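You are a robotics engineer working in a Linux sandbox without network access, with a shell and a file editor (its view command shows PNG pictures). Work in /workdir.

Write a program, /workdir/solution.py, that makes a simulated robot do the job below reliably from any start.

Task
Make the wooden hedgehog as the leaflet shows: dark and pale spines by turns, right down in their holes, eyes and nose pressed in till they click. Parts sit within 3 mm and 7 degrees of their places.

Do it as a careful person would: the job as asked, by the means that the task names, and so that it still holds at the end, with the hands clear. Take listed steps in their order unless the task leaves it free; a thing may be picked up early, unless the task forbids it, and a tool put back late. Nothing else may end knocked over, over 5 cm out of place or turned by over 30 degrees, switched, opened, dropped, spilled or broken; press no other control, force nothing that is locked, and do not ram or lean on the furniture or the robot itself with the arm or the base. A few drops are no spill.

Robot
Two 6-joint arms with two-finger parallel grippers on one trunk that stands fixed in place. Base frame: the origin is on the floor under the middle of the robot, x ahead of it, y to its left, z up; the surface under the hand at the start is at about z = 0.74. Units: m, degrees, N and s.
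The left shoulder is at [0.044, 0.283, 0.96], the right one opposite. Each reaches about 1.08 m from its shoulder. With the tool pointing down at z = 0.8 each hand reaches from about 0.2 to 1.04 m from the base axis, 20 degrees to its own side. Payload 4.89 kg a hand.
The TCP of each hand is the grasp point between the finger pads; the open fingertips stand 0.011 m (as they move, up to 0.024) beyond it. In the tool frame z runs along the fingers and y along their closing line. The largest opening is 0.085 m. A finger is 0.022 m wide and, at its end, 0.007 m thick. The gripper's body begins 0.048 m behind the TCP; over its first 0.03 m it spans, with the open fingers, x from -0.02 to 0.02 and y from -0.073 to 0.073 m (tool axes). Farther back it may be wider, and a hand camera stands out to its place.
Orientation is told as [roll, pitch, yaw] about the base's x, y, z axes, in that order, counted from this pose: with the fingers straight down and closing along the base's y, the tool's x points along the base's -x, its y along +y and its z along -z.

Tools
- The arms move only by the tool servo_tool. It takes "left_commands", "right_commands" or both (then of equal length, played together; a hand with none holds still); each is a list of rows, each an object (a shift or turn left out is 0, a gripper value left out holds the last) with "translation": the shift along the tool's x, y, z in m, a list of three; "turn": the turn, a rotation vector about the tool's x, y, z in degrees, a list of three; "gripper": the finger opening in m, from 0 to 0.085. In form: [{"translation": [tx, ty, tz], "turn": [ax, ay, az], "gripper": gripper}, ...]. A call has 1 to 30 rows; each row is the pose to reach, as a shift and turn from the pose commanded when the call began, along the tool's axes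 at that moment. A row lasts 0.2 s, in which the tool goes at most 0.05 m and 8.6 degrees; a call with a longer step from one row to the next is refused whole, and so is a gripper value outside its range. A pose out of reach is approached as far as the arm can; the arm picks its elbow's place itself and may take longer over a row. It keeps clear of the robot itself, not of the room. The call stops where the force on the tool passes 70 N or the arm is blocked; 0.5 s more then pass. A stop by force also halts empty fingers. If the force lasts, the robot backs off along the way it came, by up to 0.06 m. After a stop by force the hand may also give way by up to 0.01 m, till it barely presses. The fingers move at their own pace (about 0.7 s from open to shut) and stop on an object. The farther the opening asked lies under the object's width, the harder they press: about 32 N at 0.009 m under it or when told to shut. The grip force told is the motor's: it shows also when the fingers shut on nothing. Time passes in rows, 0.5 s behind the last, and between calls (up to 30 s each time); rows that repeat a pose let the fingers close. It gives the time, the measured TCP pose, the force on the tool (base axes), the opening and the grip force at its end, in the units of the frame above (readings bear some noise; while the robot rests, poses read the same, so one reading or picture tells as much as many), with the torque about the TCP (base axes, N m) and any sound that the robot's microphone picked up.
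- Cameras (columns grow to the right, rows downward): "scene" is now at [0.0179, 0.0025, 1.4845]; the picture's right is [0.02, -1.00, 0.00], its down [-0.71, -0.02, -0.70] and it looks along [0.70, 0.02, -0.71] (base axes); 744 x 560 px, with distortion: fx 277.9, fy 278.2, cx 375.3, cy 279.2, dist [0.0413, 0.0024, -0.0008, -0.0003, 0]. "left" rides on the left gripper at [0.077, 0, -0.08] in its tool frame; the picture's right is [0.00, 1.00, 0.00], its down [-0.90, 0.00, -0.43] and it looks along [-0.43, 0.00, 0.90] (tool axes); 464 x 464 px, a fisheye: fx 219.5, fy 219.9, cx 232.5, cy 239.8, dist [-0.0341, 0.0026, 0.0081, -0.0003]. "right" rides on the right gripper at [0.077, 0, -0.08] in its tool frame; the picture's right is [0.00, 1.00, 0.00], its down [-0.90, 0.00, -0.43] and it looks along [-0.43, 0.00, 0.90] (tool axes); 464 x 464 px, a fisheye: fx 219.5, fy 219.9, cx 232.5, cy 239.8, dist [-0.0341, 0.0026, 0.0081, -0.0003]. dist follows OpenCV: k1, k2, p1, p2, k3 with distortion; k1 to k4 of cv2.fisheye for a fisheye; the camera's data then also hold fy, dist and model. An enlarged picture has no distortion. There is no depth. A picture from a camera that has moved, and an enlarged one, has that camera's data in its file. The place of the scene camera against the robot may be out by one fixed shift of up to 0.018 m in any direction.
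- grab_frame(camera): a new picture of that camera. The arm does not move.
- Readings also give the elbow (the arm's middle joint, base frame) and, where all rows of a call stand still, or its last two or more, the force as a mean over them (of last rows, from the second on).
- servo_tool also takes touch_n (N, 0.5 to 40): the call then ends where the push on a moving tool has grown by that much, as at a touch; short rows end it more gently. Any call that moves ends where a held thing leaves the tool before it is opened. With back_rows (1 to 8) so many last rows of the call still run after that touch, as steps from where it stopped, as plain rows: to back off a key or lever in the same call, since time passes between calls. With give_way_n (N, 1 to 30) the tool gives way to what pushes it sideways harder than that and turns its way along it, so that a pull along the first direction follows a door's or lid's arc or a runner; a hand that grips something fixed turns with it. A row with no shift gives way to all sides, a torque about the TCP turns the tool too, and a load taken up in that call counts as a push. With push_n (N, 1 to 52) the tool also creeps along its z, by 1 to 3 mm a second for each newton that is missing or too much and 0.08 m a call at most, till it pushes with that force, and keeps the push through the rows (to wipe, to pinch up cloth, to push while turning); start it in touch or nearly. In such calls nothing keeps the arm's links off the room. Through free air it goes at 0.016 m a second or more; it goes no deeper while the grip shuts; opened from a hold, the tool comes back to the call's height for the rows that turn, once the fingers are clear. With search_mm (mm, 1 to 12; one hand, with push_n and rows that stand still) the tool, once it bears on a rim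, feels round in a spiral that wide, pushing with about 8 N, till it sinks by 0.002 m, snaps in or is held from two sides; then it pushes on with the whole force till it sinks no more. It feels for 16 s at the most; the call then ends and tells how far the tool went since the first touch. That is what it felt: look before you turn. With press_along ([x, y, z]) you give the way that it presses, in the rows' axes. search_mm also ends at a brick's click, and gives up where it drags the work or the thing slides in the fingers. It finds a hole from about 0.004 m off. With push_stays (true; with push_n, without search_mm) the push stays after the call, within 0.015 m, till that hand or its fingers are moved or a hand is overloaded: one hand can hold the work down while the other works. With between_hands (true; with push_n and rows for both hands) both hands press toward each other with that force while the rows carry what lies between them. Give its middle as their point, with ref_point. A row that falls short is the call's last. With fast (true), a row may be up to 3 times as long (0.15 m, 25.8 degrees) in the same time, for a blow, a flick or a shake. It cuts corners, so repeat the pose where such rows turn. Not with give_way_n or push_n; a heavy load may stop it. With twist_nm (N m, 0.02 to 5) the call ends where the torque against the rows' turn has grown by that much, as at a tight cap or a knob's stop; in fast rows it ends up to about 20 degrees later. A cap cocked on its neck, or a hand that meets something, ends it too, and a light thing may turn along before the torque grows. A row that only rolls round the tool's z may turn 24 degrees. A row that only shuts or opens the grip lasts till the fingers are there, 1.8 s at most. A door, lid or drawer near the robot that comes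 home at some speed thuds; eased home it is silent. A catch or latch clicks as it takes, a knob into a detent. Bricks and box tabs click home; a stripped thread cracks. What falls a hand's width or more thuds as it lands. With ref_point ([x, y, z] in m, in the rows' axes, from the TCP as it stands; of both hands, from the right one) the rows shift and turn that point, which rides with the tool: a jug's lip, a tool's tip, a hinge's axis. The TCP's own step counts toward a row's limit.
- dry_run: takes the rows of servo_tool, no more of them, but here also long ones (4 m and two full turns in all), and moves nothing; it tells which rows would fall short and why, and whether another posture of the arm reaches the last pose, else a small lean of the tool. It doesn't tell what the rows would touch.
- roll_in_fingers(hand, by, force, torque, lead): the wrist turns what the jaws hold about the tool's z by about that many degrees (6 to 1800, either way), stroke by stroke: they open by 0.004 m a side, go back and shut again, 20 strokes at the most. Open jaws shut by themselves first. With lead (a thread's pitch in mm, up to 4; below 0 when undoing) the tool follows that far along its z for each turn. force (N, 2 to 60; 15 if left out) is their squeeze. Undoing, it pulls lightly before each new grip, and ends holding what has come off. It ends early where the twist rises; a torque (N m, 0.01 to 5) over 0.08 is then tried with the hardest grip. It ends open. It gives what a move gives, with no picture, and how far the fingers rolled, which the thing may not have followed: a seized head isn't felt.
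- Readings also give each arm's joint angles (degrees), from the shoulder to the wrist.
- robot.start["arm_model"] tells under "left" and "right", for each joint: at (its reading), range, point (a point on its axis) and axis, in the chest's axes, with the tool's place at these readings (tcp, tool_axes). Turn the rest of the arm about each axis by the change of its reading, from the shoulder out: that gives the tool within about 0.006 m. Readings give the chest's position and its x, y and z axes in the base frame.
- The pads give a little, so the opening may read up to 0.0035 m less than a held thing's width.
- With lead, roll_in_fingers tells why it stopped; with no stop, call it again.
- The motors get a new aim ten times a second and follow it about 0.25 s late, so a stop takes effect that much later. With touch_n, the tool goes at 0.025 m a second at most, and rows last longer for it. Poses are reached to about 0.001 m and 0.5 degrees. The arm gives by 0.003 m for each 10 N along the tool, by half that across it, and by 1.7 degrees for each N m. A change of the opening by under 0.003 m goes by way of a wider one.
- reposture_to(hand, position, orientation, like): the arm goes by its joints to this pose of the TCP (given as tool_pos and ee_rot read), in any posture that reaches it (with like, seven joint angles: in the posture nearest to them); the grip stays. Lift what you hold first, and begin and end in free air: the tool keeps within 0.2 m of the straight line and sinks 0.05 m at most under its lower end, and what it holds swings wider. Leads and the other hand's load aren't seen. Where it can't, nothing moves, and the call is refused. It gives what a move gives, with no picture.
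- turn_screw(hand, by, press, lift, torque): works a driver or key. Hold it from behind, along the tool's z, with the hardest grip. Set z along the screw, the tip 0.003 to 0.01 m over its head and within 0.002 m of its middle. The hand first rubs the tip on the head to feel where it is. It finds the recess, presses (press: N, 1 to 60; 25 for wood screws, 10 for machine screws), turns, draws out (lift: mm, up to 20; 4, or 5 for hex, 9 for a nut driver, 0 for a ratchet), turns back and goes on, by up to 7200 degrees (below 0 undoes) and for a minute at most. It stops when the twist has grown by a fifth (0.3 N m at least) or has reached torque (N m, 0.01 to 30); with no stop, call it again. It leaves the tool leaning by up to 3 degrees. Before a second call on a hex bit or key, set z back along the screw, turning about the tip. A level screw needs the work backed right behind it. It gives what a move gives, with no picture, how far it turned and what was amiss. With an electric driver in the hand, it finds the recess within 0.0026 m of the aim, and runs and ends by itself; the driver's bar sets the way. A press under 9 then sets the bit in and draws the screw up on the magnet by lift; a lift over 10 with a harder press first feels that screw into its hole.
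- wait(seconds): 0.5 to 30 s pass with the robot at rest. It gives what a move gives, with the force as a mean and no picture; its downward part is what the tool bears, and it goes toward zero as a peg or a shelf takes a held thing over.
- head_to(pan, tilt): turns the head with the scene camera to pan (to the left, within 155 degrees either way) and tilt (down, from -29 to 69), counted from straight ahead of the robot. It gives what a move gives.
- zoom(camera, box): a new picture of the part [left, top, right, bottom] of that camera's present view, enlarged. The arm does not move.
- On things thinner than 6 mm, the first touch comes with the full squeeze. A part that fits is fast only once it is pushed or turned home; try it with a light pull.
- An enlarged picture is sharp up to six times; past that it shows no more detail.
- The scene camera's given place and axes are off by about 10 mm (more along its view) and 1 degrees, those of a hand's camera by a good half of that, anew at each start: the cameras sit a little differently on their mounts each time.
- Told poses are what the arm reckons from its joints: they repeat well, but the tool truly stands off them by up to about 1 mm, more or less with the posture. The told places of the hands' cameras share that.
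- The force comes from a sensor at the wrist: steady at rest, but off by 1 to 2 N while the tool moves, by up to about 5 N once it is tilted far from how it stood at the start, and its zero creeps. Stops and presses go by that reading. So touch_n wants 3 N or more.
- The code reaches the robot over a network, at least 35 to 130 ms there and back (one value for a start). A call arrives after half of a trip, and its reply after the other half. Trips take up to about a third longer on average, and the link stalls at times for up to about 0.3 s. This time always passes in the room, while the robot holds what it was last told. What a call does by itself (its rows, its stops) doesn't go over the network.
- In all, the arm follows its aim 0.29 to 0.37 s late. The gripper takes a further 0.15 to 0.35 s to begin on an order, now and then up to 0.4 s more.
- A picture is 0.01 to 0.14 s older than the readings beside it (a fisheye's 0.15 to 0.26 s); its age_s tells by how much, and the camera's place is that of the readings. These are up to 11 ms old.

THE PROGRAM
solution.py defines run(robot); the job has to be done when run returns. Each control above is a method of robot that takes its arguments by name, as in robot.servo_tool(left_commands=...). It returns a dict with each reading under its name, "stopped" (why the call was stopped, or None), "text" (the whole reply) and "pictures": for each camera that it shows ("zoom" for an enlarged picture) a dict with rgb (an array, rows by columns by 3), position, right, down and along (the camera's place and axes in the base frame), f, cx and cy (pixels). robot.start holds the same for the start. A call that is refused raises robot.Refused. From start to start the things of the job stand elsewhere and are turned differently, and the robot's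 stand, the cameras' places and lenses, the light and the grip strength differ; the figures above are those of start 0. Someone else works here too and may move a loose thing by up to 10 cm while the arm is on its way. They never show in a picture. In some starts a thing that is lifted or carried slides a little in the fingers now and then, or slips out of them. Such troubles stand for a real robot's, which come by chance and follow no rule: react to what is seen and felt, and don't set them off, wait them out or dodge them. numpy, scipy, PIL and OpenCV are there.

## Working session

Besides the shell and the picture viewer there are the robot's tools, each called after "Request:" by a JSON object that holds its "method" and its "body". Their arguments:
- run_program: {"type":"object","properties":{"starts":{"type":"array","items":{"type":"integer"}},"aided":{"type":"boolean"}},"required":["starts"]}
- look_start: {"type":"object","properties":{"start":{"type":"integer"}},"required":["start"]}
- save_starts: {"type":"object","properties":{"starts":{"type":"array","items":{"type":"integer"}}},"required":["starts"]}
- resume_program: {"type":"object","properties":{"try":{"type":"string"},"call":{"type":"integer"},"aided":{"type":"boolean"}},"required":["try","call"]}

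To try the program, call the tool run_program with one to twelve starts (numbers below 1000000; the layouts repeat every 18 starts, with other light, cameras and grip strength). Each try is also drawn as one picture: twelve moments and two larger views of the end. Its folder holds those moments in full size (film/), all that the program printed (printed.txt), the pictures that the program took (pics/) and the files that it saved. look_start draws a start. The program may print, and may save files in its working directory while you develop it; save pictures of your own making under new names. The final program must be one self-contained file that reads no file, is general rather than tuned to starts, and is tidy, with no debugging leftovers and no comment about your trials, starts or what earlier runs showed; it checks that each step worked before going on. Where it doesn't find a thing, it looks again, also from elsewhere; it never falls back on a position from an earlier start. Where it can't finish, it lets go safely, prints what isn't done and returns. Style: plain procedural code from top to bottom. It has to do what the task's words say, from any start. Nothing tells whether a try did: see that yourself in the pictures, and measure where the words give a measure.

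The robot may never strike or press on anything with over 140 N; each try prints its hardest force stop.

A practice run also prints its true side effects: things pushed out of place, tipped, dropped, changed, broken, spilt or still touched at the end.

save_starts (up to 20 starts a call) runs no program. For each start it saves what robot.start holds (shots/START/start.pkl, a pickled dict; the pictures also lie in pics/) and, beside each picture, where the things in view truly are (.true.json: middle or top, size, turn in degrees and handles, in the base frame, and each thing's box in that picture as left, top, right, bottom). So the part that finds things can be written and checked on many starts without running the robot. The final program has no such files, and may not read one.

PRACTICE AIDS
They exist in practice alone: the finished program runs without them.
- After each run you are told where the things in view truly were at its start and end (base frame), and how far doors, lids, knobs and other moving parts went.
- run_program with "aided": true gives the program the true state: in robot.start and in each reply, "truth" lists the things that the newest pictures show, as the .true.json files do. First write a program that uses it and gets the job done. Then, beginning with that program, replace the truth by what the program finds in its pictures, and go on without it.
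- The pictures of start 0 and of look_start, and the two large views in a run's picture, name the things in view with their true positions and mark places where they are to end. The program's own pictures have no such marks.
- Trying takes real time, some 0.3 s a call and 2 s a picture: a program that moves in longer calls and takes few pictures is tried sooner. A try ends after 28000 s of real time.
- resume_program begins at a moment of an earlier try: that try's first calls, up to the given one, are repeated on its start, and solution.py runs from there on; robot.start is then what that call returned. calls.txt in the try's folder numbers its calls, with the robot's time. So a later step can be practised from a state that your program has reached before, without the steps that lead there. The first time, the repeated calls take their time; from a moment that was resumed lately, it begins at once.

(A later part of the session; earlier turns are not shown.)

```bash
cd /workdir && cat src/6_find.py src/6b_loose.py
```

```text
# ---------------------------------------------------------------- finding things

def wide_views(hand):
    """Views of the table from high up, from one place after another."""
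    for x, y in SURVEY_SPOTS:
        yield look_at(hand, np.array([x, y * SIDE[hand], 0]), 290, 400)


def on_plane(view, pixel, height):
    place, direction = ray_through(view, pixel)
    return place + direction * (height - place[2]) / direction[2]


def view_middle(view):
    return on_plane(view, np.array(view.clear.shape) / 2, 0)


def search_body(view, centre, span):
    """The body's pose, if the view shows it anywhere within a span of that point."""
    rough, score = search_on_mat(view, body_cloud(), 0.7, centre, span, range(0, 360, 15))
    if score < 0.25:
        return None
    known = view.hand in world.calibrated
    sight = camera_of(view)[0] - placed(rough, [10, 0, 20])
    for height in (0,) if known else (0, -14, 14, -28, 28):
        body = rough + np.r_[sight * height / sight[2], 0]
        for _ in range(2):
            body, quality, _ = fit_body([view], body, 3, 0.5 if known else 6)
        if quality > 0.7:
            return body
    return None


def find_body(hand):
    """Looks for the body where it was, then all over the table; tells whether it was found."""
    wide = wide_views(hand)
    while True:
        if world.body is not None:
            view = look_at(hand, placed(world.body, [5, 0, 30]), 130, 300)
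            body = search_body(view, world.body, 90)
            if body is not None:
                world.body = body
                return True
        view = next(wide, None)
        if view is None:
            return False
        rough, score = search_on_mat(view, body_cloud(), 0.7, view_middle(view), 270, range(0, 360, 15))
        if score > 0.3:
            world.body = rough


def feel_crown(hand):
    """How much higher than thought the body's top is, by a touch of the shut fingers."""
    tcp = placed(world.body, CROWN) + UP * FINGERTIP
    axes = max((tool_axes(yaw) for yaw in (0, -45, 45)),
               key=lambda axes: min(clearance(tcp[None], axes[None], 0, surroundings())[0], 10))
    if spare_reach(hand, tcp + 15 * UP, axes) < 5 or travel(hand, tcp + 15 * UP, axes, opening=0):
        return 0.0
    free = force_on(hand)[2]
    for depth in (2, 3.5, 5):
        move(hand, [(tcp - depth * UP, axes)], step=2, touch=8)
        push = force_on(hand)[2] - free
        if push > 2:
            break
    excess = tool_pose(hand)[0][2] - tcp[2] + push * PAD_GIVE
    shift(hand, 25 * UP)
    return excess if push > 2 and abs(excess) < 3 else 0.0


def calibrate(hand):
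    """Finds how the hand's camera truly sits, and the mat's height, from views of the body and a touch."""
    camera, views, seen = world.camera[hand], [], []

    def misfit(unknown):
        rims = placed(unknown[:4], [rim for _, rim, _, _ in STEPS])
        gaps = [(project(view, rims, unknown[4:]) - pixels).ravel() for view, pixels in zip(views, seen)]
        return np.r_[np.concatenate(gaps), (camera.error + unknown[4:]) / [10, 10, 10, 1, 1, 1],
                     (world.origin[hand][2] + unknown[2] - TABLE_HEIGHT) / 4]

    def adopt(body, nudge):
        camera.error = camera.error + nudge
        world.origin[hand] = world.origin[hand] + UP * body[2]
        world.body = body * [1, 1, 0, 1]

    for distance, yaw, pitch, bearing in CALIBRATION_VIEWS:
        views.append(look_at(hand, placed(world.body, [5, 0, 45]), 100, distance, yaw * SIDE[hand], pitch, bearing))
        body = search_body(views[-1], world.body, 54)
        if body is None:
            return False
        seen.append(project(views[-1], placed(body, [rim for _, rim, _, _ in STEPS])))
        solved = least_squares(misfit, np.r_[body, np.zeros(6)])
        if solved.fun.std() > 2.5:
            return False
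        adopt(solved.x[:4], solved.x[4:])
    slack = np.diag([3, 3, 3, 0.5, 0.5, 0.5])
    body, quality, nudge = fit_body(views, world.body, 1, 3, slack)
    adopt(body, nudge)
    if quality > 0.7:
        world.origin[hand] = world.origin[hand] + UP * feel_crown(hand)
        body, quality, nudge = fit_body(views, world.body, 1, 0.01, slack)
        adopt(body, nudge)
    return quality > 0.7


def find_rack(hand, wide):
    """Notes the rack on a hand's side and the spines in it; tells whether there was one."""
    rough, score = search_on_mat(wide, rack_cloud(), 0.42, view_middle(wide), 150, (-12, 0, 12))
    if score < 0.4:
        return False
    view = look_at(hand, rough[:3] + UP * RACK_HEIGHT, 110, 280)
    ways = ways_to_move(np.diag([3, 3, 0.5]), [UP * 2])
    motion, pieces = fit_shape([view], [(placed(rough, rack_cloud()), FROM_WOOD_TO_MAT)], rough[:3], ways,
                               (6, 2, 1), blockers_for(hand))
    if share_on_edges(pieces) < 0.5:
        return False
    rack = rough + [motion[0], motion[1], 0, motion[5]]
    board = np.median(look_up(view.light, project(view, rack_balls(rack)[:, :3])))
    feet = placed(rack, RACK_SLOTS)
    stems = project(view, feet[:, None] + np.arange(25, 70, 3)[:, None] * UP)
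    kind = "dark" if np.median(look_up(view.light, stems)) < board - 0.65 else "pale"
    world.racks[kind] = rack
    world.parts += [make_part(kind, foot, UP) for foot in feet]
    return True


def disc(radius):
    return cv2.getStructuringElement(cv2.MORPH_ELLIPSE, (2 * round(radius) + 1,) * 2)


def map_table(views):
    """Notes the mat's bounds, and the leaflet and other things on it that must not be touched."""
    xs, ys = MAP_XS, MAP_YS
    cells = grid(xs, ys, [0]).reshape(len(xs), len(ys), 3)
    seen, mat, paper = np.zeros((3, len(xs), len(ys)), np.uint8)
    own = [placed(world.body, body_cloud())] + [placed(rack, rack_cloud()) for rack in world.racks.values()]
    own += [part_shape(part)[1][0] for part in world.parts]
    for view in views:
        clear = view.clear.copy()
        for cloud in own:
            cv2.fillConvexPoly(clear, cv2.convexHull(project(view, cloud).astype(np.int32)), 0)
        clear, warmth, light = (look_up(image, project(view, cells))
                                for image in (cv2.erode(clear, disc(3)), view.warmth, view.light))
        green = clear & (warmth < 0.11)
        seen |= clear
        mat |= green
        paper |= clear & ~green & (warmth < 0.33) & (light > np.median(light[green > 0]))
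    mat = cv2.morphologyEx(mat, cv2.MORPH_OPEN, disc(1))
    world.mat_from = np.array([xs[mat.sum(1) > 25][0], ys[mat.sum(0) > 15][0]])
    world.mat_to = np.array([xs[-1], ys[mat.sum(0) > 15][-1]])
    stuff = seen & ~mat & (room_on_mat(cells) > 6)
    stuff = cv2.morphologyEx(stuff, cv2.MORPH_OPEN, disc(3))
    paper = cv2.morphologyEx(cv2.morphologyEx(paper, cv2.MORPH_OPEN, disc(1)), cv2.MORPH_CLOSE, disc(14))
    inward = cv2.distanceTransform(1 - mat, cv2.DIST_L2, 3) * MAP_PITCH
    cells[..., 2] = np.where(cv2.dilate(paper, disc(4)), np.minimum(1.3 * inward, CLUTTER_HEIGHT), CLUTTER_HEIGHT)
    keep = stuff - cv2.erode(stuff, disc(1))
    keep[::3, ::3] = 1
    world.clutter = balls(cells[(keep & stuff & (inward < 80)) > 0], 4.0)
    world.foreign = stuff


def map_cell(points):
    return (points[..., 1::-1] - [MAP_YS[0], MAP_XS[0]]) / MAP_PITCH


def room_on_mat(points):
    """How far points lie within the mat's edges."""
    return np.minimum(points[..., :2] - world.mat_from, world.mat_to - points[..., :2]).min(-1)


def spot_beads(view, kind):
    """The pixels where a view seems to show such a bead, the likeliest first."""
    radius = RADIUS[kind] * pixels_per_mm(view, view_middle(view) + 14 * UP)
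    if kind == "nose":
        likely = np.clip((view.warmth - 0.6) / 0.3, 0, 1)
    else:
        around = cv2.morphologyEx(view.light, cv2.MORPH_CLOSE, np.ones((int(4 * radius),) * 2))
        likely = np.clip([(around - view.light) / 0.35, (view.warmth - 0.04) / 0.08, (0.47 - view.warmth) / 0.12], 0, 1).prod(0)
    inner, middle, outer = (cv2.filter2D(np.where(view.clear, likely, 0.5).astype(np.float32), -1, disc(k * radius).astype(np.float32))
                            for k in (0.85, 1.2, 1.7))
    score = inner / disc(0.85 * radius).sum() - 1.5 * (outer - middle) / (disc(1.7 * radius).sum() - disc(1.2 * radius).sum())
    return peaks(score * view.clear, 2 * radius, 0.3)


def spine_colour(view, kind):
    """From 0 to 1, how much each pixel looks like that wood."""
    red, green, blue = np.log(view.rgb + 8).transpose(2, 0, 1)
    mat = abs(view.warmth) < max(0.08, np.percentile(abs(view.warmth), 2))
    if kind == "pale":
        yellow = green - blue - np.median((green - blue)[mat]) - 0.55 * view.warmth
        return np.clip([(yellow - 0.06) / 0.08, (view.warmth - 0.15) / 0.1], 0, 1).prod(0)
    return np.clip([(np.median(green[mat]) - green - 0.4) / 0.35, (view.warmth - 0.3) / 0.15], 0, 1).prod(0)


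def peaks(score, apart, least):
    found = []
    score = score.astype(np.float32)
    while score.max() > least and len(found) < 30:
        found.append(cv2.minMaxLoc(score)[3])
        cv2.circle(score, found[-1], int(apart), 0, -1)
    return [np.array(pixel, float) for pixel in found]


def look_aslant(hand, point, radius):
    """A view of a point from a side where nothing stands in front of it."""
    things = obstacles()
    towards = things[:, :3] - point

    def open_sight(yaw):
        along = towards @ turn(UP * yaw) @ unit([-1, 0, 1.7])
        gap = np.sqrt(length(towards) ** 2 - along ** 2 + 1e-6) - things[:, 3]
        return min(gap[along > 8].min(initial=12), 12) - abs(yaw) / 60

    yaw = max((0, -45, 45, -90, 90), key=open_sight)
    return look_at(hand, point, radius, 220, yaw, pitch=-10, bearing=20)


def crossing(rays):
    """The point nearest to some rays."""
    across = [np.eye(3) - np.outer(direction, direction) for _, direction in rays]
    return np.linalg.solve(sum(across), sum(a @ place for a, (place, _) in zip(across, rays)))


def inspect_bead(hand, kind, near):
    """Looks closely at what seemed to be a bead; gives its place, or None if it is none."""
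    views, rays = [], []
    for aslant in (False, True):
        view = look_aslant(hand, near, 35) if aslant else look_at(hand, near, 35, 210, pitch=12, bearing=15)
        spots = spot_beads(view, kind)
        if not spots:
            return None
        pixel = min(spots[:2], key=lambda spot: length(spot - project(view, near)))
        near = on_plane(view, pixel, near[2])
        views.append(view)
        rays.append(ray_through(view, pixel))
    middle = crossing(rays)
    blockers = np.concatenate([blockers_for(hand)] + [rack_balls(rack) + [0, 0, -3, 3] for rack in world.racks.values()])
    bead, quality = fit_ball(views, part_around(kind, middle, UP), np.diag([1.5, 1.5, 3]), blockers)
    middle = middle_of(bead)
    if quality < 0.65 or not 2 < middle[2] < 70:
        return None
    if abs(middle[2] - THICKEST_AT[kind]) < 3.5:
        return part_around(kind, np.r_[middle[:2], THICKEST_AT[kind]], UP)
    slope = (RADIUS[kind] - STEM_RADIUS) / THICKEST_AT[kind]
    ways = ways_to_move(np.eye(3) * 0.3, [UP * 8])
    lying, stem, _ = max((fit_part(views, part_around(kind, middle, level + UP * slope), ways, 2, blockers)
                          for level in ring(UP, 24)), key=lambda fit: fit[1])
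    return lying if middle[2] < RADIUS[kind] + 4 or stem > 0.7 else bead


def nearer_hand(point):
    return "left" if point[1] > 0 else "right"


def worth_a_look(wide, pixel):
    """Whether one of the kit's loose parts, not yet known, could be at that pixel."""
    near = on_plane(wide, pixel, 10)
    known = world.parts + [seated_part(step, world.body) for step in world.filled]
    if any(length(project(wide, middle_of(part)) - pixel) < 8 * pixels_per_mm(wide, near) for part in known):
        return False
    kit = np.array([pose[:2] for pose in world.racks + [world.body]])
    return room_on_mat(near) > -15 and length(kit - near[:2]).min() < 280 and not look_up(world.foreign, map_cell(near))


def find_beads(kind, wide, wanted):
    """Notes beads that a wide view shows, till so many are known."""
    for pixel in [pixel for pixel in spot_beads(wide, kind) if worth_a_look(wide, pixel)][:4]:
        known = [part for part in world.parts if part.kind == kind]
        if len(known) < wanted:
            near = on_plane(wide, pixel, 10)
            bead = inspect_bead(nearer_hand(near), kind, near)
            known += [seated_part(step, world.body) for step in world.filled]
            if bead and all(length(middle_of(bead) - middle_of(part)) > 8 for part in known):
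                world.parts.append(bead)


def survey():
    """Finds the body, the racks and the beads; tells whether the work can begin."""
    wide = {}
    for hand in HANDS:
        if not any(find_body(hand) and calibrate(hand) for _ in range(3)):
            return False
        world.calibrated.add(hand)
        wide[hand] = next((view for view in wide_views(hand) if find_rack(hand, view)), None)
        if wide[hand] is None:
            return False
    map_table(wide.values())
    for kind, count, hands in (("nose", 1, HANDS[::-1]), ("eye", 2, HANDS)):
        for hand in hands:
            find_beads(kind, wide[hand], count)
    return True


def begin(robot):
    world.__dict__.update(
        robot=robot, reading=robot.start, clicks=0, origin={hand: UP * TABLE_HEIGHT for hand in HANDS},
        aim={hand: SimpleNamespace() for hand in HANDS}, held=dict.fromkeys(HANDS), calibrated=set(), body=None, filled=[], racks={}, parts=[], last_seen={},
        clutter=np.zeros((0, 4)))
    world.camera = {hand: read_mount(hand) for hand in HANDS}
    for hand in HANDS:
        note_aim(hand, *tool_pose(hand), 1)


# ---------------------------------------------------------------- finding loose parts

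def nearer_hand(point):
    return "left" if point[1] > 0 else "right"


def may_hold_a_part(points):
    """Which points are on the mat near the kit, and not on someone else's things."""
    kit = np.array([pose[:2] for pose in [*world.racks.values(), world.body]])
    near = length(points[..., None, :2] - kit).min(-1) < 300
    return near & (room_on_mat(points) > -20) & (look_up(world.foreign, map_cell(points)) == 0)


def spot_beads(view, kind):
    """The places where a view seems to show a bead that is not yet known, the likeliest first."""
    radius = RADIUS[kind] * pixels_per_mm(view, view.target)
    if kind == "nose":
        likely = np.clip((view.warmth - 0.6) / 0.3, 0, 1)
    else:
        around = cv2.morphologyEx(view.light, cv2.MORPH_CLOSE, np.ones((int(4 * radius),) * 2))
        likely = all_of((around - view.light) / 0.35, (view.warmth - 0.04) / 0.08, (0.47 - view.warmth) / 0.12)
    likely = np.where(view.clear, likely, 0.5).astype(np.float32)
    discs = [disc(share * radius).astype(np.float32) for share in (0.85, 1.2, 1.7)]
    inner, middle, outer = (cv2.filter2D(likely, -1, kernel) for kernel in discs)
    score = (inner / discs[0].sum() - 1.5 * (outer - middle) / (discs[2].sum() - discs[1].sum())) * view.clear
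    for part in known_parts():
        paint(view, score, part_shape(part)[1][0], 0)
    places = []
    while score.max() > 0.3:
        pixel = cv2.minMaxLoc(score)[3]
        cv2.circle(score, pixel, int(2 * radius), 0, -1)
        places.append(on_plane(view, np.array(pixel), max(view.target[2], 10)))
    return [place for place in places if may_hold_a_part(place)]


def all_of(*degrees):
    return np.clip(degrees, 0, 1).prod(0)


def spine_colour(view, kind):
    """From 0 to 1, how much each pixel looks like a spine of that wood that is not yet known."""
    _, green, blue = np.log(view.rgb + 8).transpose(2, 0, 1)
    mat = abs(view.warmth) <= max(0.08, np.percentile(abs(view.warmth), 2))
    if kind == "pale":
        yellow = green - blue - np.median((green - blue)[mat]) - 0.55 * view.warmth
        likely = all_of((yellow - 0.06) / 0.08, (view.warmth - 0.15) / 0.1)
    else:
        shade = np.zeros(green.shape, np.float32)
        paint(view, shade, placed(world.body, body_cloud()), 1)
        likely = all_of((np.median(green[mat]) - green - 0.4) / (0.35 + 0.75 * shade), (view.warmth - 0.3) / 0.15)
    likely = cv2.morphologyEx(likely.astype(np.float32), cv2.MORPH_CLOSE, disc(1.5 * pixels_per_mm(view, view.target)))
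    likely[view.clear == 0] = UNSEEN
    for part in known_parts():
        paint(view, likely, np.concatenate([cloud for cloud, _ in part_shape(part)]), UNSEEN)
    return cv2.GaussianBlur(likely, (0, 0), 0.6 * pixels_per_mm(view, view.target))


def search_spine(views, kind):
    """The likeliest place of a stray spine in some views, and how likely it is (0 to 1).

    Many poses are tried at random; the best are kept and varied less and less."""
    stations = np.array([2, 9, 16, 23, 30, 38, 46, 54, 62, 69, 74])
    radii = np.interp(stations, *SPINE_PROFILE.T)
    along = np.r_[np.tile(stations, 4), -2.5, SPINE_LENGTH + 2.5] - THICKEST_AT[kind]
    aside = np.r_[radii - 1.5, 1.5 - radii, radii + 1.5, -1.5 - radii, 0, 0]
    weights = np.r_[np.full(22, 1 / 22), np.full(24, -0.8 / 24)]
    colours = [spine_colour(view, kind) for view in views]
    pixels = np.argwhere(cv2.erode(colours[0], disc(2 * pixels_per_mm(views[0], views[0].target))) > 0.5)[:, ::-1]
    pixels = pixels[may_hold_a_part(on_plane(views[0], pixels, 6))]
    if not len(pixels):
        return None, 0.0
    chance = np.random.default_rng(0)
    heights = np.r_[np.full(8000, RADIUS[kind]), np.full(4000, RACK_HEIGHT + RADIUS[kind]), chance.uniform(6, 110, 12000)]
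    middles = on_plane(views[0], chance.choice(pixels, len(heights)), heights)
    axes = chance.normal(size=middles.shape)
    axes[:12000, 2] = 0
    for spread in (4, 3, 2.5, 2, 1.5, 1, 0.7, 0):
        axes = unit(axes)
        lowest = middles[:, 2] + np.minimum(axes[:, 2] * along.min(), axes[:, 2] * along.max())
        scores = np.minimum(np.minimum(lowest, middles[:, 2] - 5), 0) / 20
        for view, likely in zip(views, colours):
            across = unit(np.cross(axes, middles - camera_of(view)[0]))
            points = middles[:, None] + axes[:, None] * along[:, None] + across[:, None] * aside[:, None]
            scores += look_up(likely, project(view, points), UNSEEN) @ weights / len(views)
        best = np.repeat(np.argsort(-scores)[:200], 20)
        middles = middles[best] + chance.normal(0, spread / 2, (len(best), 3))
        axes = axes[best] + chance.normal(0, spread / 40, (len(best), 3))
    return part_around(kind, middles[0], axes[0]), scores.max()


def look_twice(hand, point, radius):
    """Two close views of a point, from well apart, from where the least stands in front of it."""
    things = obstacles()
    towards = things[:, :3] - point
    choices = grid((0, -45, 45, -90, 90), (-15, 0, 15, 35))
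    sights = np.array([-tool_axes(yaw, pitch) @ sight_line(15) for yaw, pitch in choices])
    along = sights @ towards.T
    gaps = np.sqrt(length(towards) ** 2 - along ** 2 + 1e-6) - things[:, 3]
    merit = np.where(along > 8, gaps, 99).min(1).clip(None, radius / 3) - abs(choices[:, 0]) / 60 + 5 * sights[:, 2]
    for _ in range(2):
        best = merit.argmax()
        yield look_at(hand, point, radius, 220, *choices[best])
        merit[angle_between(sights, sights[best]) < 24] = -99


def crossing(rays):
    """The point nearest to some rays."""
    across = [np.eye(3) - np.outer(direction, direction) for _, direction in rays]
    return np.linalg.lstsq(sum(across), sum(a @ place for a, (place, _) in zip(across, rays)), rcond=None)[0]


def all_blockers(hand):
    solids = [rack_balls(rack) for rack in world.racks.values()] + [body_balls(world.body, [])]
    return np.concatenate([blockers_for(hand), np.concatenate(solids) + [0, 0, -3, 1]])


def inspect_bead(hand, kind, near):
    """Looks closely at what seemed to be a bead; gives its place, or None if it is none."""
    views, rays = [], []
    for view in look_twice(hand, near, 38):
        places = spot_beads(view, kind)
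        if not places:
            return None
        views.append(view)
        rays.append(ray_through(view, project(view, min(places[:2], key=lambda place: length(place - near)))))
    middle = crossing(rays)
    if not 0 < middle[2] < 90:
        return None
    blockers = all_blockers(hand)
    bead, quality = fit_ball(views, part_around(kind, middle, UP), np.diag([1.5, 1.5, 3]), blockers)
    middle = middle_of(bead)
    if quality < 0.6:
        return None
    if abs(middle[2] - THICKEST_AT[kind]) < 3.5:
        return part_around(kind, np.r_[middle[:2], THICKEST_AT[kind]], UP)
    ways = ways_to_move(np.eye(3) * 0.3, [UP * 8])
    lying, stem, _ = max((fit_part(views, lying_part(kind, middle - UP * RADIUS[kind], heading), ways, 2, blockers)
                          for heading in ring(UP, 24)), key=lambda fit: fit[1])
    return at_rest(lying) if middle[2] < RADIUS[kind] + 4 or stem > 0.7 else bead


def at_rest(part):
    """Sets a part that seems to lie on the mat or a rack right onto it."""
    for height in (0, RACK_HEIGHT):
        rest = lying_part(part.kind, np.r_[middle_of(part)[:2], height], unit(part.axis * [1, 1, 0]))
        if length(middle_of(rest) - middle_of(part)) < 4 and angle_between(rest.axis, part.axis) < 5:
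            return rest
    return part


def inspect_spine(hand, kind, near):
    """Looks closely at what seemed to be a spine; gives its place, or None if it is none."""
    views = list(look_twice(hand, near, 70))
    spine, score = search_spine(views, kind)
    if score < 0.35:
        return None
    ways = ways_to_move(np.eye(3) * 2, ring(spine.axis, 4)[:2] * 3)
    spine, _, quality = fit_part(views, spine, ways, 4, all_blockers(hand))
    return at_rest(spine) if quality > 0.55 else None


def notice_part(view, kind):
    """Looks closer at what seems to be a part not yet known; tells whether one was found."""
    if kind in SPINES:
        spine, score = search_spine([view], kind)
        places = [spine.foot + spine.axis * SPINE_LENGTH / 2] if score > 0.4 else []
    else:
        places = spot_beads(view, kind)[:3]
    for near in places:
        part = (inspect_spine if kind in SPINES else inspect_bead)(nearer_hand(near), kind, near)
        if part and all(length(middle_of(part) - middle_of(other)) > 8 for other in known_parts()):
            world.parts.insert(0, part)
            return True
    return False


def is_missing(kind):
    return sum(part.kind == kind for part in known_parts()) < COUNT[kind]


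def search_views(near):
    """Views all over the kit's part of the mat, from a point outward: from above, then aslant."""
    middle = np.mean(list(world.racks.values()), axis=0)
    spots = grid(middle[0] + np.array([-90, 40]), middle[1] + np.arange(-2, 3) * 135, [0])
    spots = [near * [1, 1, 0]] + sorted(spots, key=lambda spot: length(spot - near))
    rounds = [(spots[:5], 0, 10), (spots[:3], 70, -15), (spots[:3], -70, -15), (spots[5:], 0, 10), (spots[1:], 0, -15)]
    for some, yaw, pitch in rounds:
        for spot in some:
            yield look_at(nearer_hand(spot), spot, 125, 300, yaw, pitch, 12)


def find_missing(kind):
    """Searches till all parts of a kind are known; tells whether they are."""
    if is_missing(kind) and find_body(nearer_hand(world.last_seen[kind])):
        for view in search_views(world.last_seen[kind]):
            while notice_part(view, kind):
                if not is_missing(kind):
                    return True
    return not is_missing(kind)


def survey():
    """Finds the body, the racks and the beads; tells whether the work can begin."""
    wide = {}
    for hand in HANDS:
        if not any(find_body(hand) and calibrate(hand) for _ in range(3)):
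            return False
        world.calibrated.add(hand)
        wide[hand] = next((view for view in wide_views(hand) if find_rack(hand, view)), None)
    if len(world.racks) < 2:
        return False
    map_table(wide.values())
    for kind, hands in (("nose", HANDS[::-1]), ("eye", HANDS)):
        for hand in hands:
            while is_missing(kind) and notice_part(wide[hand], kind):
                pass
    world.last_seen = dict.fromkeys(COUNT, world.body[:3])
    return True
```

```bash
cd /workdir && cat src/7_hand.py src/8_body.py src/9_run.py dev/log.py dev/off.py; cat /tmp/a.py
```

```text
# ---------------------------------------------------------------- handling parts

def forget(part):
    world.parts = [other for other in world.parts if other is not part]


def still_holds(hand):
    """Whether the fingers still have their part; notes the loss if not."""
    if world.held[hand] and opening_of(hand) < 4.5:
        world.held[hand] = None
    return world.held[hand] is not None


def second_look(hand, part):
    """A part's place as seen from just above it, or None if it is not there."""
    view = take_view(hand, middle_of(part) + part.axis * (10 if part.kind in SPINES else 0), 45 if part.kind in SPINES else 20)
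    blockers = blockers_for(hand, skip_part=part)
    if part.kind not in SPINES:
        found, quality = fit_ball([view], part, np.eye(3)[:2] * 1.5, blockers)
    elif is_lying(part):
        found, _, quality = fit_part([view], part, ways_to_move(np.eye(3)[:2] * 1.5, [UP * 2]), 4, blockers)
    else:
        ways = ways_to_move(np.eye(3)[:2] * 0.8, np.eye(3)[:2] * 2.5)
        found, _, quality = fit_part([view], part, ways, 5, blockers, pivot=part.foot + 8 * part.axis)
    return found if quality > 0.45 else None


def pick_up(plan):
    """Takes up the plan's part; tells whether the hand holds it."""
    hand, part, kind = plan.hand, plan.part, plan.part.kind
    out = way_out(part)
    reach = plan.axes @ middle_of(plan.grasp)
    hover = 62 if kind in SPINES and not is_lying(part) else 30
    if travel(hand, middle_of(part) - reach + out * hover, plan.axes, opening=pick_opening(kind)):
        return False
    found = second_look(hand, part)
    forget(part)
    if found is None:
        return False
    tcp = middle_of(found) - reach
    if move(hand, [(tcp + out * (hover - 6), plan.axes), (tcp, plan.axes)], step=5, touch=6):
        shift(hand, out * hover)
        world.parts.append(found)
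        return False
    set_fingers(hand, 0)
    if abs(opening_of(hand) - 2 * RADIUS[kind]) > 2:
        set_fingers(hand, pick_opening(kind))
        shift(hand, out * hover)
        return False
    held = in_tool(found, *tool_pose(hand))
    axis = held.axis * [1, 0, 1] if kind in SPINES else held.axis
    world.held[hand] = part_around(kind, middle_of(held) * [1, 0, 1], axis)
    tcp, axes = aimed_pose(hand)
    move(hand, [(tcp + out * rise, axes) for rise in (3, 9, 18, 30, CLEAR_RISE[kind] + 8)], step=25)
    return still_holds(hand)


def look_at_load(hand):
    """Measures how the part lies in the fingers now; tells whether it could be made out."""
    tcp, axes = tool_pose(hand)
    part = in_room(world.held[hand], tcp, axes)
    x, y, z = axes.T
    nothing = np.zeros((0, 4))
    if part.kind in SPINES:
        view = take_view(hand, part.foot + part.axis * 44, 40)
        ways = ways_to_move([x * 1.0, y * 0.5, part.axis * 2.5], [np.cross(y, part.axis) * 2.5, y * 2.5])
    else:
        view = take_view(hand, middle_of(part), 18)
        ways = ways_to_move([x * 0.7, y * 0.5, z * 0.7], [np.cross(y, part.axis) * 3, y * 4])
    found, tenon, head = fit_part([view], part, ways, 4, nothing)
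    if max(tenon, head) > 0.4:
        world.held[hand] = in_tool(found, tcp, axes)
    return max(tenon, head) > 0.4


def track_body(hand, centre, radius):
    """Renews the body's pose from where the hand is; tells whether it still lies as it did."""
    view = take_view(hand, centre, radius)
    body, quality, _ = fit_body([view], world.body * [1, 1, 0, 1], 2, 0.5)
    if quality > 0.6:
        world.body = body
    return quality > 0.6


def lined_up(hand, foot, axis):
    """The tool pose, nearest to the present one, that gives the held part this foot and axis."""
    axes = aimed_pose(hand)[1]
    axes = swing(axes @ world.held[hand].axis, axis) @ axes
    return foot - axes @ world.held[hand].foot, axes


def lower_into(hand, rim, axis, depth, to_bottom):
    """Lowers the held part into a hole, feeling its way; tells whether it got that deep."""
    free = force_on(hand)

    def sink(*depths):
        move(hand, [lined_up(hand, rim - axis * d, axis) for d in depths], step=4, touch=14)
        sunk = (rim - in_room(world.held[hand], *tool_pose(hand)).foot) @ axis
        return sunk, (force_on(hand) - free) @ axis

    sunk, push = sink(-12, -3, -1.5, 0, 1.5, 3, BEAD_ENTRY)
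    if push > (3.5 if to_bottom else 2.5):
        return False
    if not to_bottom:
        return True
    for beyond in (2.5, 4.5, 6.5):
        sunk, push = sink(depth + beyond - 3, depth + beyond)
        if push > 4:
            return sunk > depth - 2.5
    return False


def let_go(hand, out):
    kind = world.held[hand].kind
    set_fingers(hand, release_opening(kind))
    world.held[hand] = None
    tcp, axes = aimed_pose(hand)
    move(hand, [(tcp + out * rise, axes) for rise in (4, 12, 0.8 * CLEAR_RISE[kind])], step=20)


def insert(hand, step):
    """Puts the held part into a step's hole and lets go; tells whether it did."""
    kind = STEPS[step][0]
    misses = 0
    for _ in range(7):
        entry = entry_place(step)
        pose = best_pose(hand, world.held[hand], entry, release_opening(kind), obstacles())
        if pose.merit < 0:
            return False
        travel(hand, pose.tcp + entry.axis * CLEAR_RISE[kind], pose.axes)
        if not still_holds(hand):
            return False
        if not track_body(hand, placed(world.body, [0, 0, 30]), 95):
            if not find_body(hand) or not still_holds(hand):
                return False
            continue
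        rim, axis = hole_place(step, world.body)
        move(hand, [lined_up(hand, rim + axis * 19, axis)], step=20)
        if not still_holds(hand):
            return False
        if look_at_load(hand) and track_body(hand, rim, 60):
            rim, axis = hole_place(step, world.body)
            aside = np.cross(tool_pose(hand)[1][:, 1], axis) * (0, 0, 1.3, -1.3, 2.5, -2.5, 0)[misses]
            if lower_into(hand, rim + aside, axis, HOLE_DEPTH[kind], kind in SPINES):
                let_go(hand, axis)
                return True
            misses += 1
        shift(hand, axis * ((pose.tcp - tool_pose(hand)[0]) @ axis + CLEAR_RISE[kind]), step=15)
        if not still_holds(hand):
            return False
    return False


def standing_out(views, step):
    """How far a step's part stands out of its seat and how far it leans; None if it is not in its hole."""
    seat = seated_part(step, world.body)
    blockers = blockers_for(views[0].hand, skip_step=step)
    across = ring(seat.axis, 4)[:2]
    if seat.kind in SPINES:
        ways = ways_to_move([*across * 0.3, seat.axis * 3], across * 2.5)
        found, _, quality = fit_part(views, seat, ways, 5, blockers, pivot=seat.foot + 8 * seat.axis)
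    else:
        found, quality = fit_ball(views, seat, np.array([*across * 0.2, seat.axis * 2.5]), blockers)
    if quality < 0.4:
        return None
    return (found.foot - seat.foot) @ seat.axis, angle_between(found.axis, seat.axis)


def is_in_hole(hand, step):
    """Looks from where the hand is whether a step's part stands in its hole."""
    view = take_view(hand, middle_of(seated_part(step, world.body)), 55)
    body, quality, _ = fit_body([view], world.body, 1.5, 0.3)
    if quality > 0.6:
        world.body = body
    return standing_out([view], step) is not None


def press_bead(step, hands):
    """Presses a bead down with the shut fingertips; tells whether it clicked."""
    seat = seated_part(step, world.body)
    things = obstacles(without_step=step)
    choices = [(best_pose(hand, make_grasp(seat.kind, lean, offset, -RADIUS[seat.kind]), seat, 0, things), hand,
                abs(lean) / 5 + abs(offset) / 5 + 3 * hands.index(hand))
               for hand in hands for lean in (0, 10, 20) for offset in (-4, 0, 4)]
    pose, hand, _ = max(choices, key=lambda choice: choice[0].merit - choice[2])
    if pose.merit < 0:
        return False
    clicks = world.clicks
    travel(hand, pose.tcp + UP * 22, pose.axes)
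    track_body(hand, middle_of(seat), 70)
    tcp = pose.tcp + seated_part(step, world.body).foot - seat.foot
    set_fingers(hand, 0)
    for beyond in (3, 7):
        move(hand, [(tcp + UP * 8, pose.axes)] + [(tcp + UP * rise, pose.axes) for rise in np.arange(6, -beyond - 0.1, -1.0)],
             step=5, touch=25)
        if world.clicks > clicks:
            break
    shift(hand, UP * 30, step=15)
    return world.clicks > clicks


# ---------------------------------------------------------------- bringing the body within reach
# The body is too wide and smooth for the fingers, so it is led by its nose. It then moves like a
# barrow: along its own length, or round the place where its weight rests.

RESTING_POINT = np.array([30.0, 0.0, 0.0])
STROKES = {"left": (0, 10), "right": (0, -10), "ahead": (-12, 0), "back": (12, 0)}


def reach_for_holes(body):
    """The least reach that the arms have to spare at the spine holes that are still empty."""
    spare = 100.0
    for step, (kind, *_) in enumerate(STEPS):
        if kind in SPINES and step not in world.filled:
            rim, axis = hole_place(step, body)
            stock = [part.foot for part in world.parts if part.kind == kind] or [rim]
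            hand = nearer_hand(stock[0])
            axes = swing(UP, axis) @ tool_axes(-20 * SIDE[hand])
            spare = min(spare, spare_reach(hand, rim + axis * (40 + CLEAR_RISE[kind]), axes))
    return spare


def after_stroke(body, stroke):
    along, about = STROKES[stroke]
    rest = placed(body, RESTING_POINT + [along, 0, 0])
    return np.r_[rest - turn(UP * (body[3] + about)) @ RESTING_POINT, body[3] + about]


def nose_grips():
    """Tool poses that hold the nose from both sides, in the body's axes, each with its room."""
    origin = np.zeros(4)
    nose = middle_of(seated_part(NOSE_STEP, origin))
    choices = grid((0, 180), (-20, -10, 0, 10, 20), (-10, 0, 10), (-6, 6))
    axes = np.array([turn([roll, pitch, 0]) @ tool_axes(yaw) for yaw, pitch, roll, _ in choices])
    tcp = nose - np.array([a @ [offset, 0, FINGERTIP - 4.5] for a, offset in zip(axes, choices[:, 3])])
    room = clearance(tcp, axes, pick_opening("nose"), body_balls(origin, set(world.filled) - {NOSE_STEP}))
    good = room > min(0.5, room.max() - 0.5)
    return tcp[good], axes[good], room[good]


def grips_at(body, grips):
    return placed(body, grips[0]), turn(UP * body[3]) @ grips[1]


def plan_drag(grips):
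    """The cheapest strokes that bring the body to where its holes are easiest to reach."""
    blocked = np.zeros((len(MAP_XS), len(MAP_YS)), np.uint8)
    for ball in surroundings():
        cv2.circle(blocked, tuple(int(v) for v in np.rint(map_cell(ball))), 1, 1, -1)
    cells = grid(MAP_XS, MAP_YS).reshape(*blocked.shape, 2)
    room = np.minimum(cv2.distanceTransform(1 - blocked, cv2.DIST_L2, 5) * MAP_PITCH, room_on_mat(cells) + 15)
    outline = body_extreme(ring(UP, 24))
    outline = np.concatenate([outline, (outline + np.roll(outline, 1, axis=0)) / 2])

    def room_at(body):
        return min(look_up(room, map_cell(placed(body, outline))).min(), 10)

    queue, visited, best = [(0.0, [], world.body)], set(), (-np.inf, [])
    while queue and len(visited) < 6000:
        cost, strokes, body = heapq.heappop(queue)
        key = (*np.rint(np.r_[placed(body, RESTING_POINT)[:2] / 12, wrap(body[3] - world.body[3]) / 10]), *strokes[-1:])
        if key in visited:
            continue
        visited.add(key)
        spare = reach_for_holes(body)
        if spare > 15:
            return strokes
        best = max(best, (spare - cost / 2, strokes))
        for stroke in STROKES:
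            following = after_stroke(body, stroke)
            if (room_at(following) >= room_at(body) - 0.5
                    and max(spare_reach(hand, *grips_at(following, grips)).max() for hand in HANDS) > 25):
                heapq.heappush(queue, (cost + (1 if strokes[-1:] == [stroke] else 7), strokes + [stroke], following))
    return best[1]


def drag_body(strokes, grips):
    """Leads the body through the first of these strokes, as many as one grip allows."""
    count = next((index for index, stroke in enumerate(strokes) if stroke != strokes[0]), len(strokes))
    bodies = [world.body]
    for stroke in strokes[:min(count, 4 if strokes[0] == "back" else 10)]:
        bodies.append(after_stroke(bodies[-1], stroke))
    tcp, axes = map(np.array, zip(*(grips_at(body, grips) for body in bodies)))
    room = np.array([clearance(*pose, pick_opening("nose"), surroundings()) for pose in zip(tcp, axes)])
    choices = []
    for hand in HANDS:
        spare = spare_reach(hand, tcp + 25 * UP, axes)
        lasting = np.cumprod((spare > 8) & (room > 2), axis=0).sum(0)
        merit = (10 * lasting + np.minimum(spare.min(0), 40) / 20 + np.minimum(grips[2], 2)
                 - angle_between(grips[1][:, :, 2], -UP) / 15 - abs(wrist_yaw(hand, axes)).max(0) / 100)
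        choices.append((merit.max(), hand, merit.argmax(), lasting[merit.argmax()]))
    _, hand, grip, lasting = max(choices)
    if lasting < 2:
        return False
    travel(hand, tcp[0, grip] + 28 * UP, axes[0, grip], opening=pick_opening("nose"))
    if not track_body(hand, placed(world.body, [-30, 0, 30]), 70):
        return True
    place, aim = (poses[grip] for poses in grips_at(world.body * [1, 1, 0, 1], grips))
    if not move(hand, [(place + 20 * UP, aim), (place, aim)], step=4, touch=6):
        set_fingers(hand, 0)
        if abs(opening_of(hand) - 2 * RADIUS["nose"]) < 2.5:
            move(hand, list(zip(tcp[1:lasting, grip] + place - tcp[0, grip], axes[1:lasting, grip])), step=5, touch=12)
        set_fingers(hand, pick_opening("nose"))
    shift(hand, 30 * UP, step=15)
    return True


def bring_within_reach():
    """Slides and turns the body till the arms reach all its holes, looking again after each stroke."""
    grips = nose_grips()
    for _ in range(12):
        strokes = plan_drag(grips) if reach_for_holes(world.body) < -15 else []
        if not strokes or not drag_body(strokes, grips):
            return
        if not find_body(min(HANDS, key=lambda hand: length(tool_pose(hand)[0] - world.body[:3]))):
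            return


# ---------------------------------------------------------------- the job

def do_step(step):
    kind = STEPS[step][0]
    for _ in range(2):
        parts = [part for part in world.parts if part.kind == kind]
        plan = choose_plan(parts[:2], entry_place(step))
        if plan and pick_up(plan) and insert(plan.hand, step):
            world.filled.append(step)
            is_in_hole(plan.hand, step)
            return kind in SPINES or press_bead(step, [plan.hand, OTHER[plan.hand]])
        if any(world.held.values()):
            return False
    return False


def run(robot):
    begin(robot)
    if not survey():
        return
    for step in range(len(STEPS)):
        if step == 3:
            bring_within_reach()
        if not do_step(step):
            break
    for hand in HANDS:
        park(hand)
    find_body("left")

# ======== development logging ========
import pickle, time, traceback, copy, inspect as _insp
np.set_printoptions(precision=1, suppress=True, linewidth=200)
DEV = SimpleNamespace(views=[], truth=None, t0=time.time(), n=0, depth=0)

def _f(v):
    if isinstance(v, SimpleNamespace):
        if hasattr(v, "rgb"): return "v%d" % v.id
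        if hasattr(v, "foot"): return "%s%s%s" % (v.kind, _f(middle_of(v)), _f(np.degrees(np.arcsin(v.axis[:2]))))
        return "{" + " ".join("%s=%s" % (k, _f(x)) for k, x in v.__dict__.items()) + "}"
    if isinstance(v, np.ndarray):
        if v.shape == (3, 3): return "R" + _f(Rotation.from_matrix(v @ FINGERS_DOWN).as_euler("xyz", degrees=True))
        return "[" + " ".join("%.1f" % x for x in v) + "]" if v.ndim == 1 and v.size < 13 else "."
    if isinstance(v, (float, np.floating)): return "%.2f" % v
    if isinstance(v, (list, tuple)): return "(" + ",".join(_f(x) for x in v[:8]) + ")"
    return str(v)[:70]

def say(*a):
    with open("log.txt", "a") as f:
        print("%4.0f" % world.reading["time"], " " * DEV.depth, *[x if isinstance(x, str) else _f(x) for x in a], file=f)

def _trace(name, enter=False):
    if name not in globals(): return
    fn = globals()[name]
    def w(*a, **k):
        if enter: say(">" + name, *a)
        DEV.depth += 1
        try: r = fn(*a, **k)
        finally: DEV.depth -= 1
        say(name, *(() if enter else a), "->", r)
        return r
    globals()[name] = w

def _truth(name, near=None):
    T = [t for t in DEV.truth or [] if name in t["name"]]
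    out = [np.r_[np.array(t["centre"]) * 1000 - [0, 0, 740], t.get("yaw", 0), t.get("tilt", 0)] for t in T]
    return out if near is None or not out else min(out, key=lambda o: length(o[:3] - near))

_make_view = make_view
def make_view(hand, picture):
    v = _make_view(hand, picture)
    v.id = len(DEV.views)
    state = copy.deepcopy({k: x for k, x in world.__dict__.items() if k not in ("robot", "reading", "camera", "clutter")})
    state["clutter"] = world.clutter
    state["reading"] = {k: x for k, x in world.reading.items() if k not in ("pictures", "arm_model", "truth")}
    state["camera"] = {h: SimpleNamespace(error=c.error.copy(), mat_hue=c.mat_hue, place=c.place, axes=c.axes) for h, c in world.camera.items()}
    DEV.views.append(dict(hand=hand, picture=dict(picture), state=state, truth=DEV.truth, dots=[], tag=[f.function for f in _insp.stack()[2:7] if f.function not in ("w", "look_at")][0]))
    return v

_fit_shape = fit_shape
def fit_shape(views, shape, pivot, ways, reaches, blockers, solid=False):
    m, p = _fit_shape(views, shape, pivot, ways, reaches, blockers, solid)
    for v in views:
        dots = []
        for cloud, _ in shape:
            c = moved(cloud, pivot, m)
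            dots.append(project(v, contour(project(v, c, m[6:]), c, 6)[0], m[6:]))
        DEV.views[v.id]["dots"].append((np.concatenate(dots).astype(np.float32), share_on_edges(p), pivot))
    return m, p

_NAMES = {"dark": "walnut", "pale": "maple", "eye": "eye", "nose": "nose"}
def _fit_logged(fn):
    def w(views, part, *a, **k):
        r = fn(views, part, *a, **k)
        if _insp.stack()[1].function not in ("<genexpr>", "<listcomp>"):
            c = r[0].foot + r[0].axis * {"eye": 10, "nose": 12.5}.get(part.kind, 38.25)
            t = _truth(_NAMES[part.kind], c)
            say(fn.__name__, views, r, "by", r[0].foot - part.foot, *(("ERR", c - t[:3], "tilt %.0f/%.0f" % (angle_between(r[0].axis, UP), t[4])) if len(t) else ()))
        return r
    return w
fit_part, fit_ball = _fit_logged(fit_part), _fit_logged(fit_ball)

_fit_body = fit_body
def fit_body(views, *a, **k):
    r = _fit_body(views, *a, **k)
    say("fit_body", views, "->", r[:2], *_truth("body"))
    return r

_move = move
def move(hand, stops, **k):
    r = _move(hand, stops, **k)
    p, R = tool_pose(hand)
    e, a = p - stops[-1][0], length(turn_vector(R.T @ stops[-1][1]))
    extra = [l for l in world.reading["text"].split("\n") if "reach" in l or "heard" in l]
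    if r or k.get("touch") or length(e) > 2.5 or extra or DEV.verbose:
        say("move", hand, p, R, "off", e, a, "F", np.array(world.reading[hand + "_ft_force"]), "w", opening_of(hand), (r or "")[:60], " ".join(extra)[:100])
    return r
DEV.verbose = False

_set_fingers = set_fingers
def set_fingers(hand, opening):
    _set_fingers(hand, opening)
    say("fingers", opening, "->", opening_of(hand), "F", np.array(world.reading[hand + "_ft_force"]), world.reading[hand + "_grasp_force"], " ".join(l for l in world.reading["text"].split("\n") if "heard" in l))

for _n in "calibrate find_rack inspect_bead inspect_spine pick_up insert press_bead relocate drag_body do_step find_part check_work put_in_rack reseat".split(): _trace(_n, True)
for _n in "feel_crown find_body choose_plan plan_drag look_at_load".split(): _trace(_n)

_servo = servo
DEV.drop, DEV.rng = 0.0, None
def servo(hand, rows, **options):
    if DEV.rng is None: DEV.rng = np.random.default_rng(int(world.robot.start["pictures"]["left"]["rgb"].sum()) + DEV.seed)
    if world.held[hand] and not options and len(rows) > 3 and DEV.rng.random() < DEV.drop * len(rows) / 25:
        k = DEV.rng.integers(len(rows) - 2); w = opening_of(hand)
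        _servo(hand, [dict(r, gripper=min(w + 9, 85) / 1000) if i >= k else r for i, r in enumerate(rows[:k + 3])])
        _servo(hand, [{"gripper": 0}])
        say("INJECTED DROP")
        return "the held thing left the tool"
    return _servo(hand, rows, **options)
DEV.seed = 0

class _Spy:
    def __init__(self, robot): self._r = robot
    def __getattr__(self, n):
        f = getattr(self._r, n)
        if n != "zoom": return f
        def z(**k):
            r = f(**k); DEV.truth = r.get("truth"); return r
        return z

_run = run
def run(robot):
    try:
        _run(_Spy(robot))
    except Exception:
        print(traceback.format_exc())
    pickle.dump(DEV.views, open("log.pkl", "wb"))
    say("cams", *[world.camera[h].error for h in HANDS], *world.origin.values())
    print("END filled", len(world.filled), "views", len(DEV.views), "robot %.0fs real %.0fs" % (world.reading["time"], time.time() - DEV.t0))
import time,sys,pickle,glob,os
sys.path.insert(0,'/workdir')
from mont import mont
for f in sorted(glob.glob('/workdir/src/[0-9]*.py')): exec(compile(open(f).read(),f,'exec'))
np.set_printoptions(precision=2,suppress=True,linewidth=200)
def reset():
    world.origin={h:UP*740 for h in HANDS}; world.camera={h:SimpleNamespace(error=np.zeros(6),mat_hue=-.2) for h in HANDS}
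    world.filled=[];world.parts=[];world.racks={};world.held={h:None for h in HANDS};world.clutter=np.zeros((0,4))
reset()
def oldview(z):
    world.reading=z['read']; return make_view(z['hand'],z)
def draw(view,shape,col=(0,255,255),im=None,k=1):
    if im is None: im=cv2.resize((view.rgb[:,:,::-1]*(0.6+0.4*view.clear[...,None])).astype(np.uint8),None,fx=k,fy=k,interpolation=cv2.INTER_CUBIC)
    for cloud,_ in shape:
        p,n=contour(project(view,cloud),cloud,5)
        for u in project(view,p): cv2.circle(im,tuple(int(v*16) for v in (u+.5)*k-.5),10,col,-1,cv2.LINE_AA,4)
    return im
_cache={}
def runlog(run):
    if run not in _cache:
        if len(_cache)>3: _cache.clear()
        _cache[run]=pickle.load(open(sorted(glob.glob('/workdir/runs/%s*/log.pkl'%run))[0],'rb'))
    return _cache[run]
def view(run,i):
    import copy
    z=runlog(run)[i]; world.__dict__.update(copy.deepcopy(z['state']))
    v=make_view(z['hand'],z['picture'],z.get('target'))
    if v.target is None: v.target=view_middle(v)
    if isinstance(world.racks,list): world.racks=dict(zip(SPINES,world.racks))
    v.id=i; v.truth=z['truth']; return v
def tr(v,name):
    return [np.r_[np.array(t['centre'])*1000-[0,0,740],t.get('yaw',0),t.get('tilt',0)] for t in v.truth or [] if name in t['name']]
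def crop(v,p,r,shape=(),size=300):
    c=project(v,p); h=r*pixels_per_mm(v,p); k=size/2/h
    M=np.array([[k,0,size/2-k*c[0]],[0,k,size/2-k*c[1]]])
    im=cv2.warpAffine(v.rgb[:,:,::-1].astype(np.uint8),M,(size,size),flags=cv2.INTER_CUBIC)
    for cloud,_ in shape:
        q,n=contour(project(v,cloud),cloud,5)
        for u in project(v,q): cv2.circle(im,tuple(int(x*16) for x in M@np.r_[u,1]),8,(0,255,255),-1,cv2.LINE_AA,4)
    return im
exec(open('/workdir/dev/off.py').read())
ims=[]
for run in ('016_start0','016_start14','016_start17','016_start7','011_start4'):
  n=len(runlog(run))
  for i in (range(n-11,n) if run[:3]=='016' else [104]):
    v=view(run,i); o=[]; im=None; t0=time.time()
    for kind,nm in (('pale','maple'),('dark','walnut')):
        for k in range(5):
            p,sc=search_spine([v],kind)
            if p is None: break
            c=p.foot+p.axis*38.25; e=min([length(t[:3]-c) for t in tr(v,nm)]+[99])
            o.append('%s %.2f e%.0f'%(kind[0],sc,e))
            if sc<0.35: break
            im=draw(v,part_shape(p),(0,255,255) if sc>.45 else (255,0,255),im); world.parts.append(p)
    print(run,i,*o,sep=' | ')
    if im is not None: ims.append(im)
mont(ims,'/tmp/m.png',8,240)
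```

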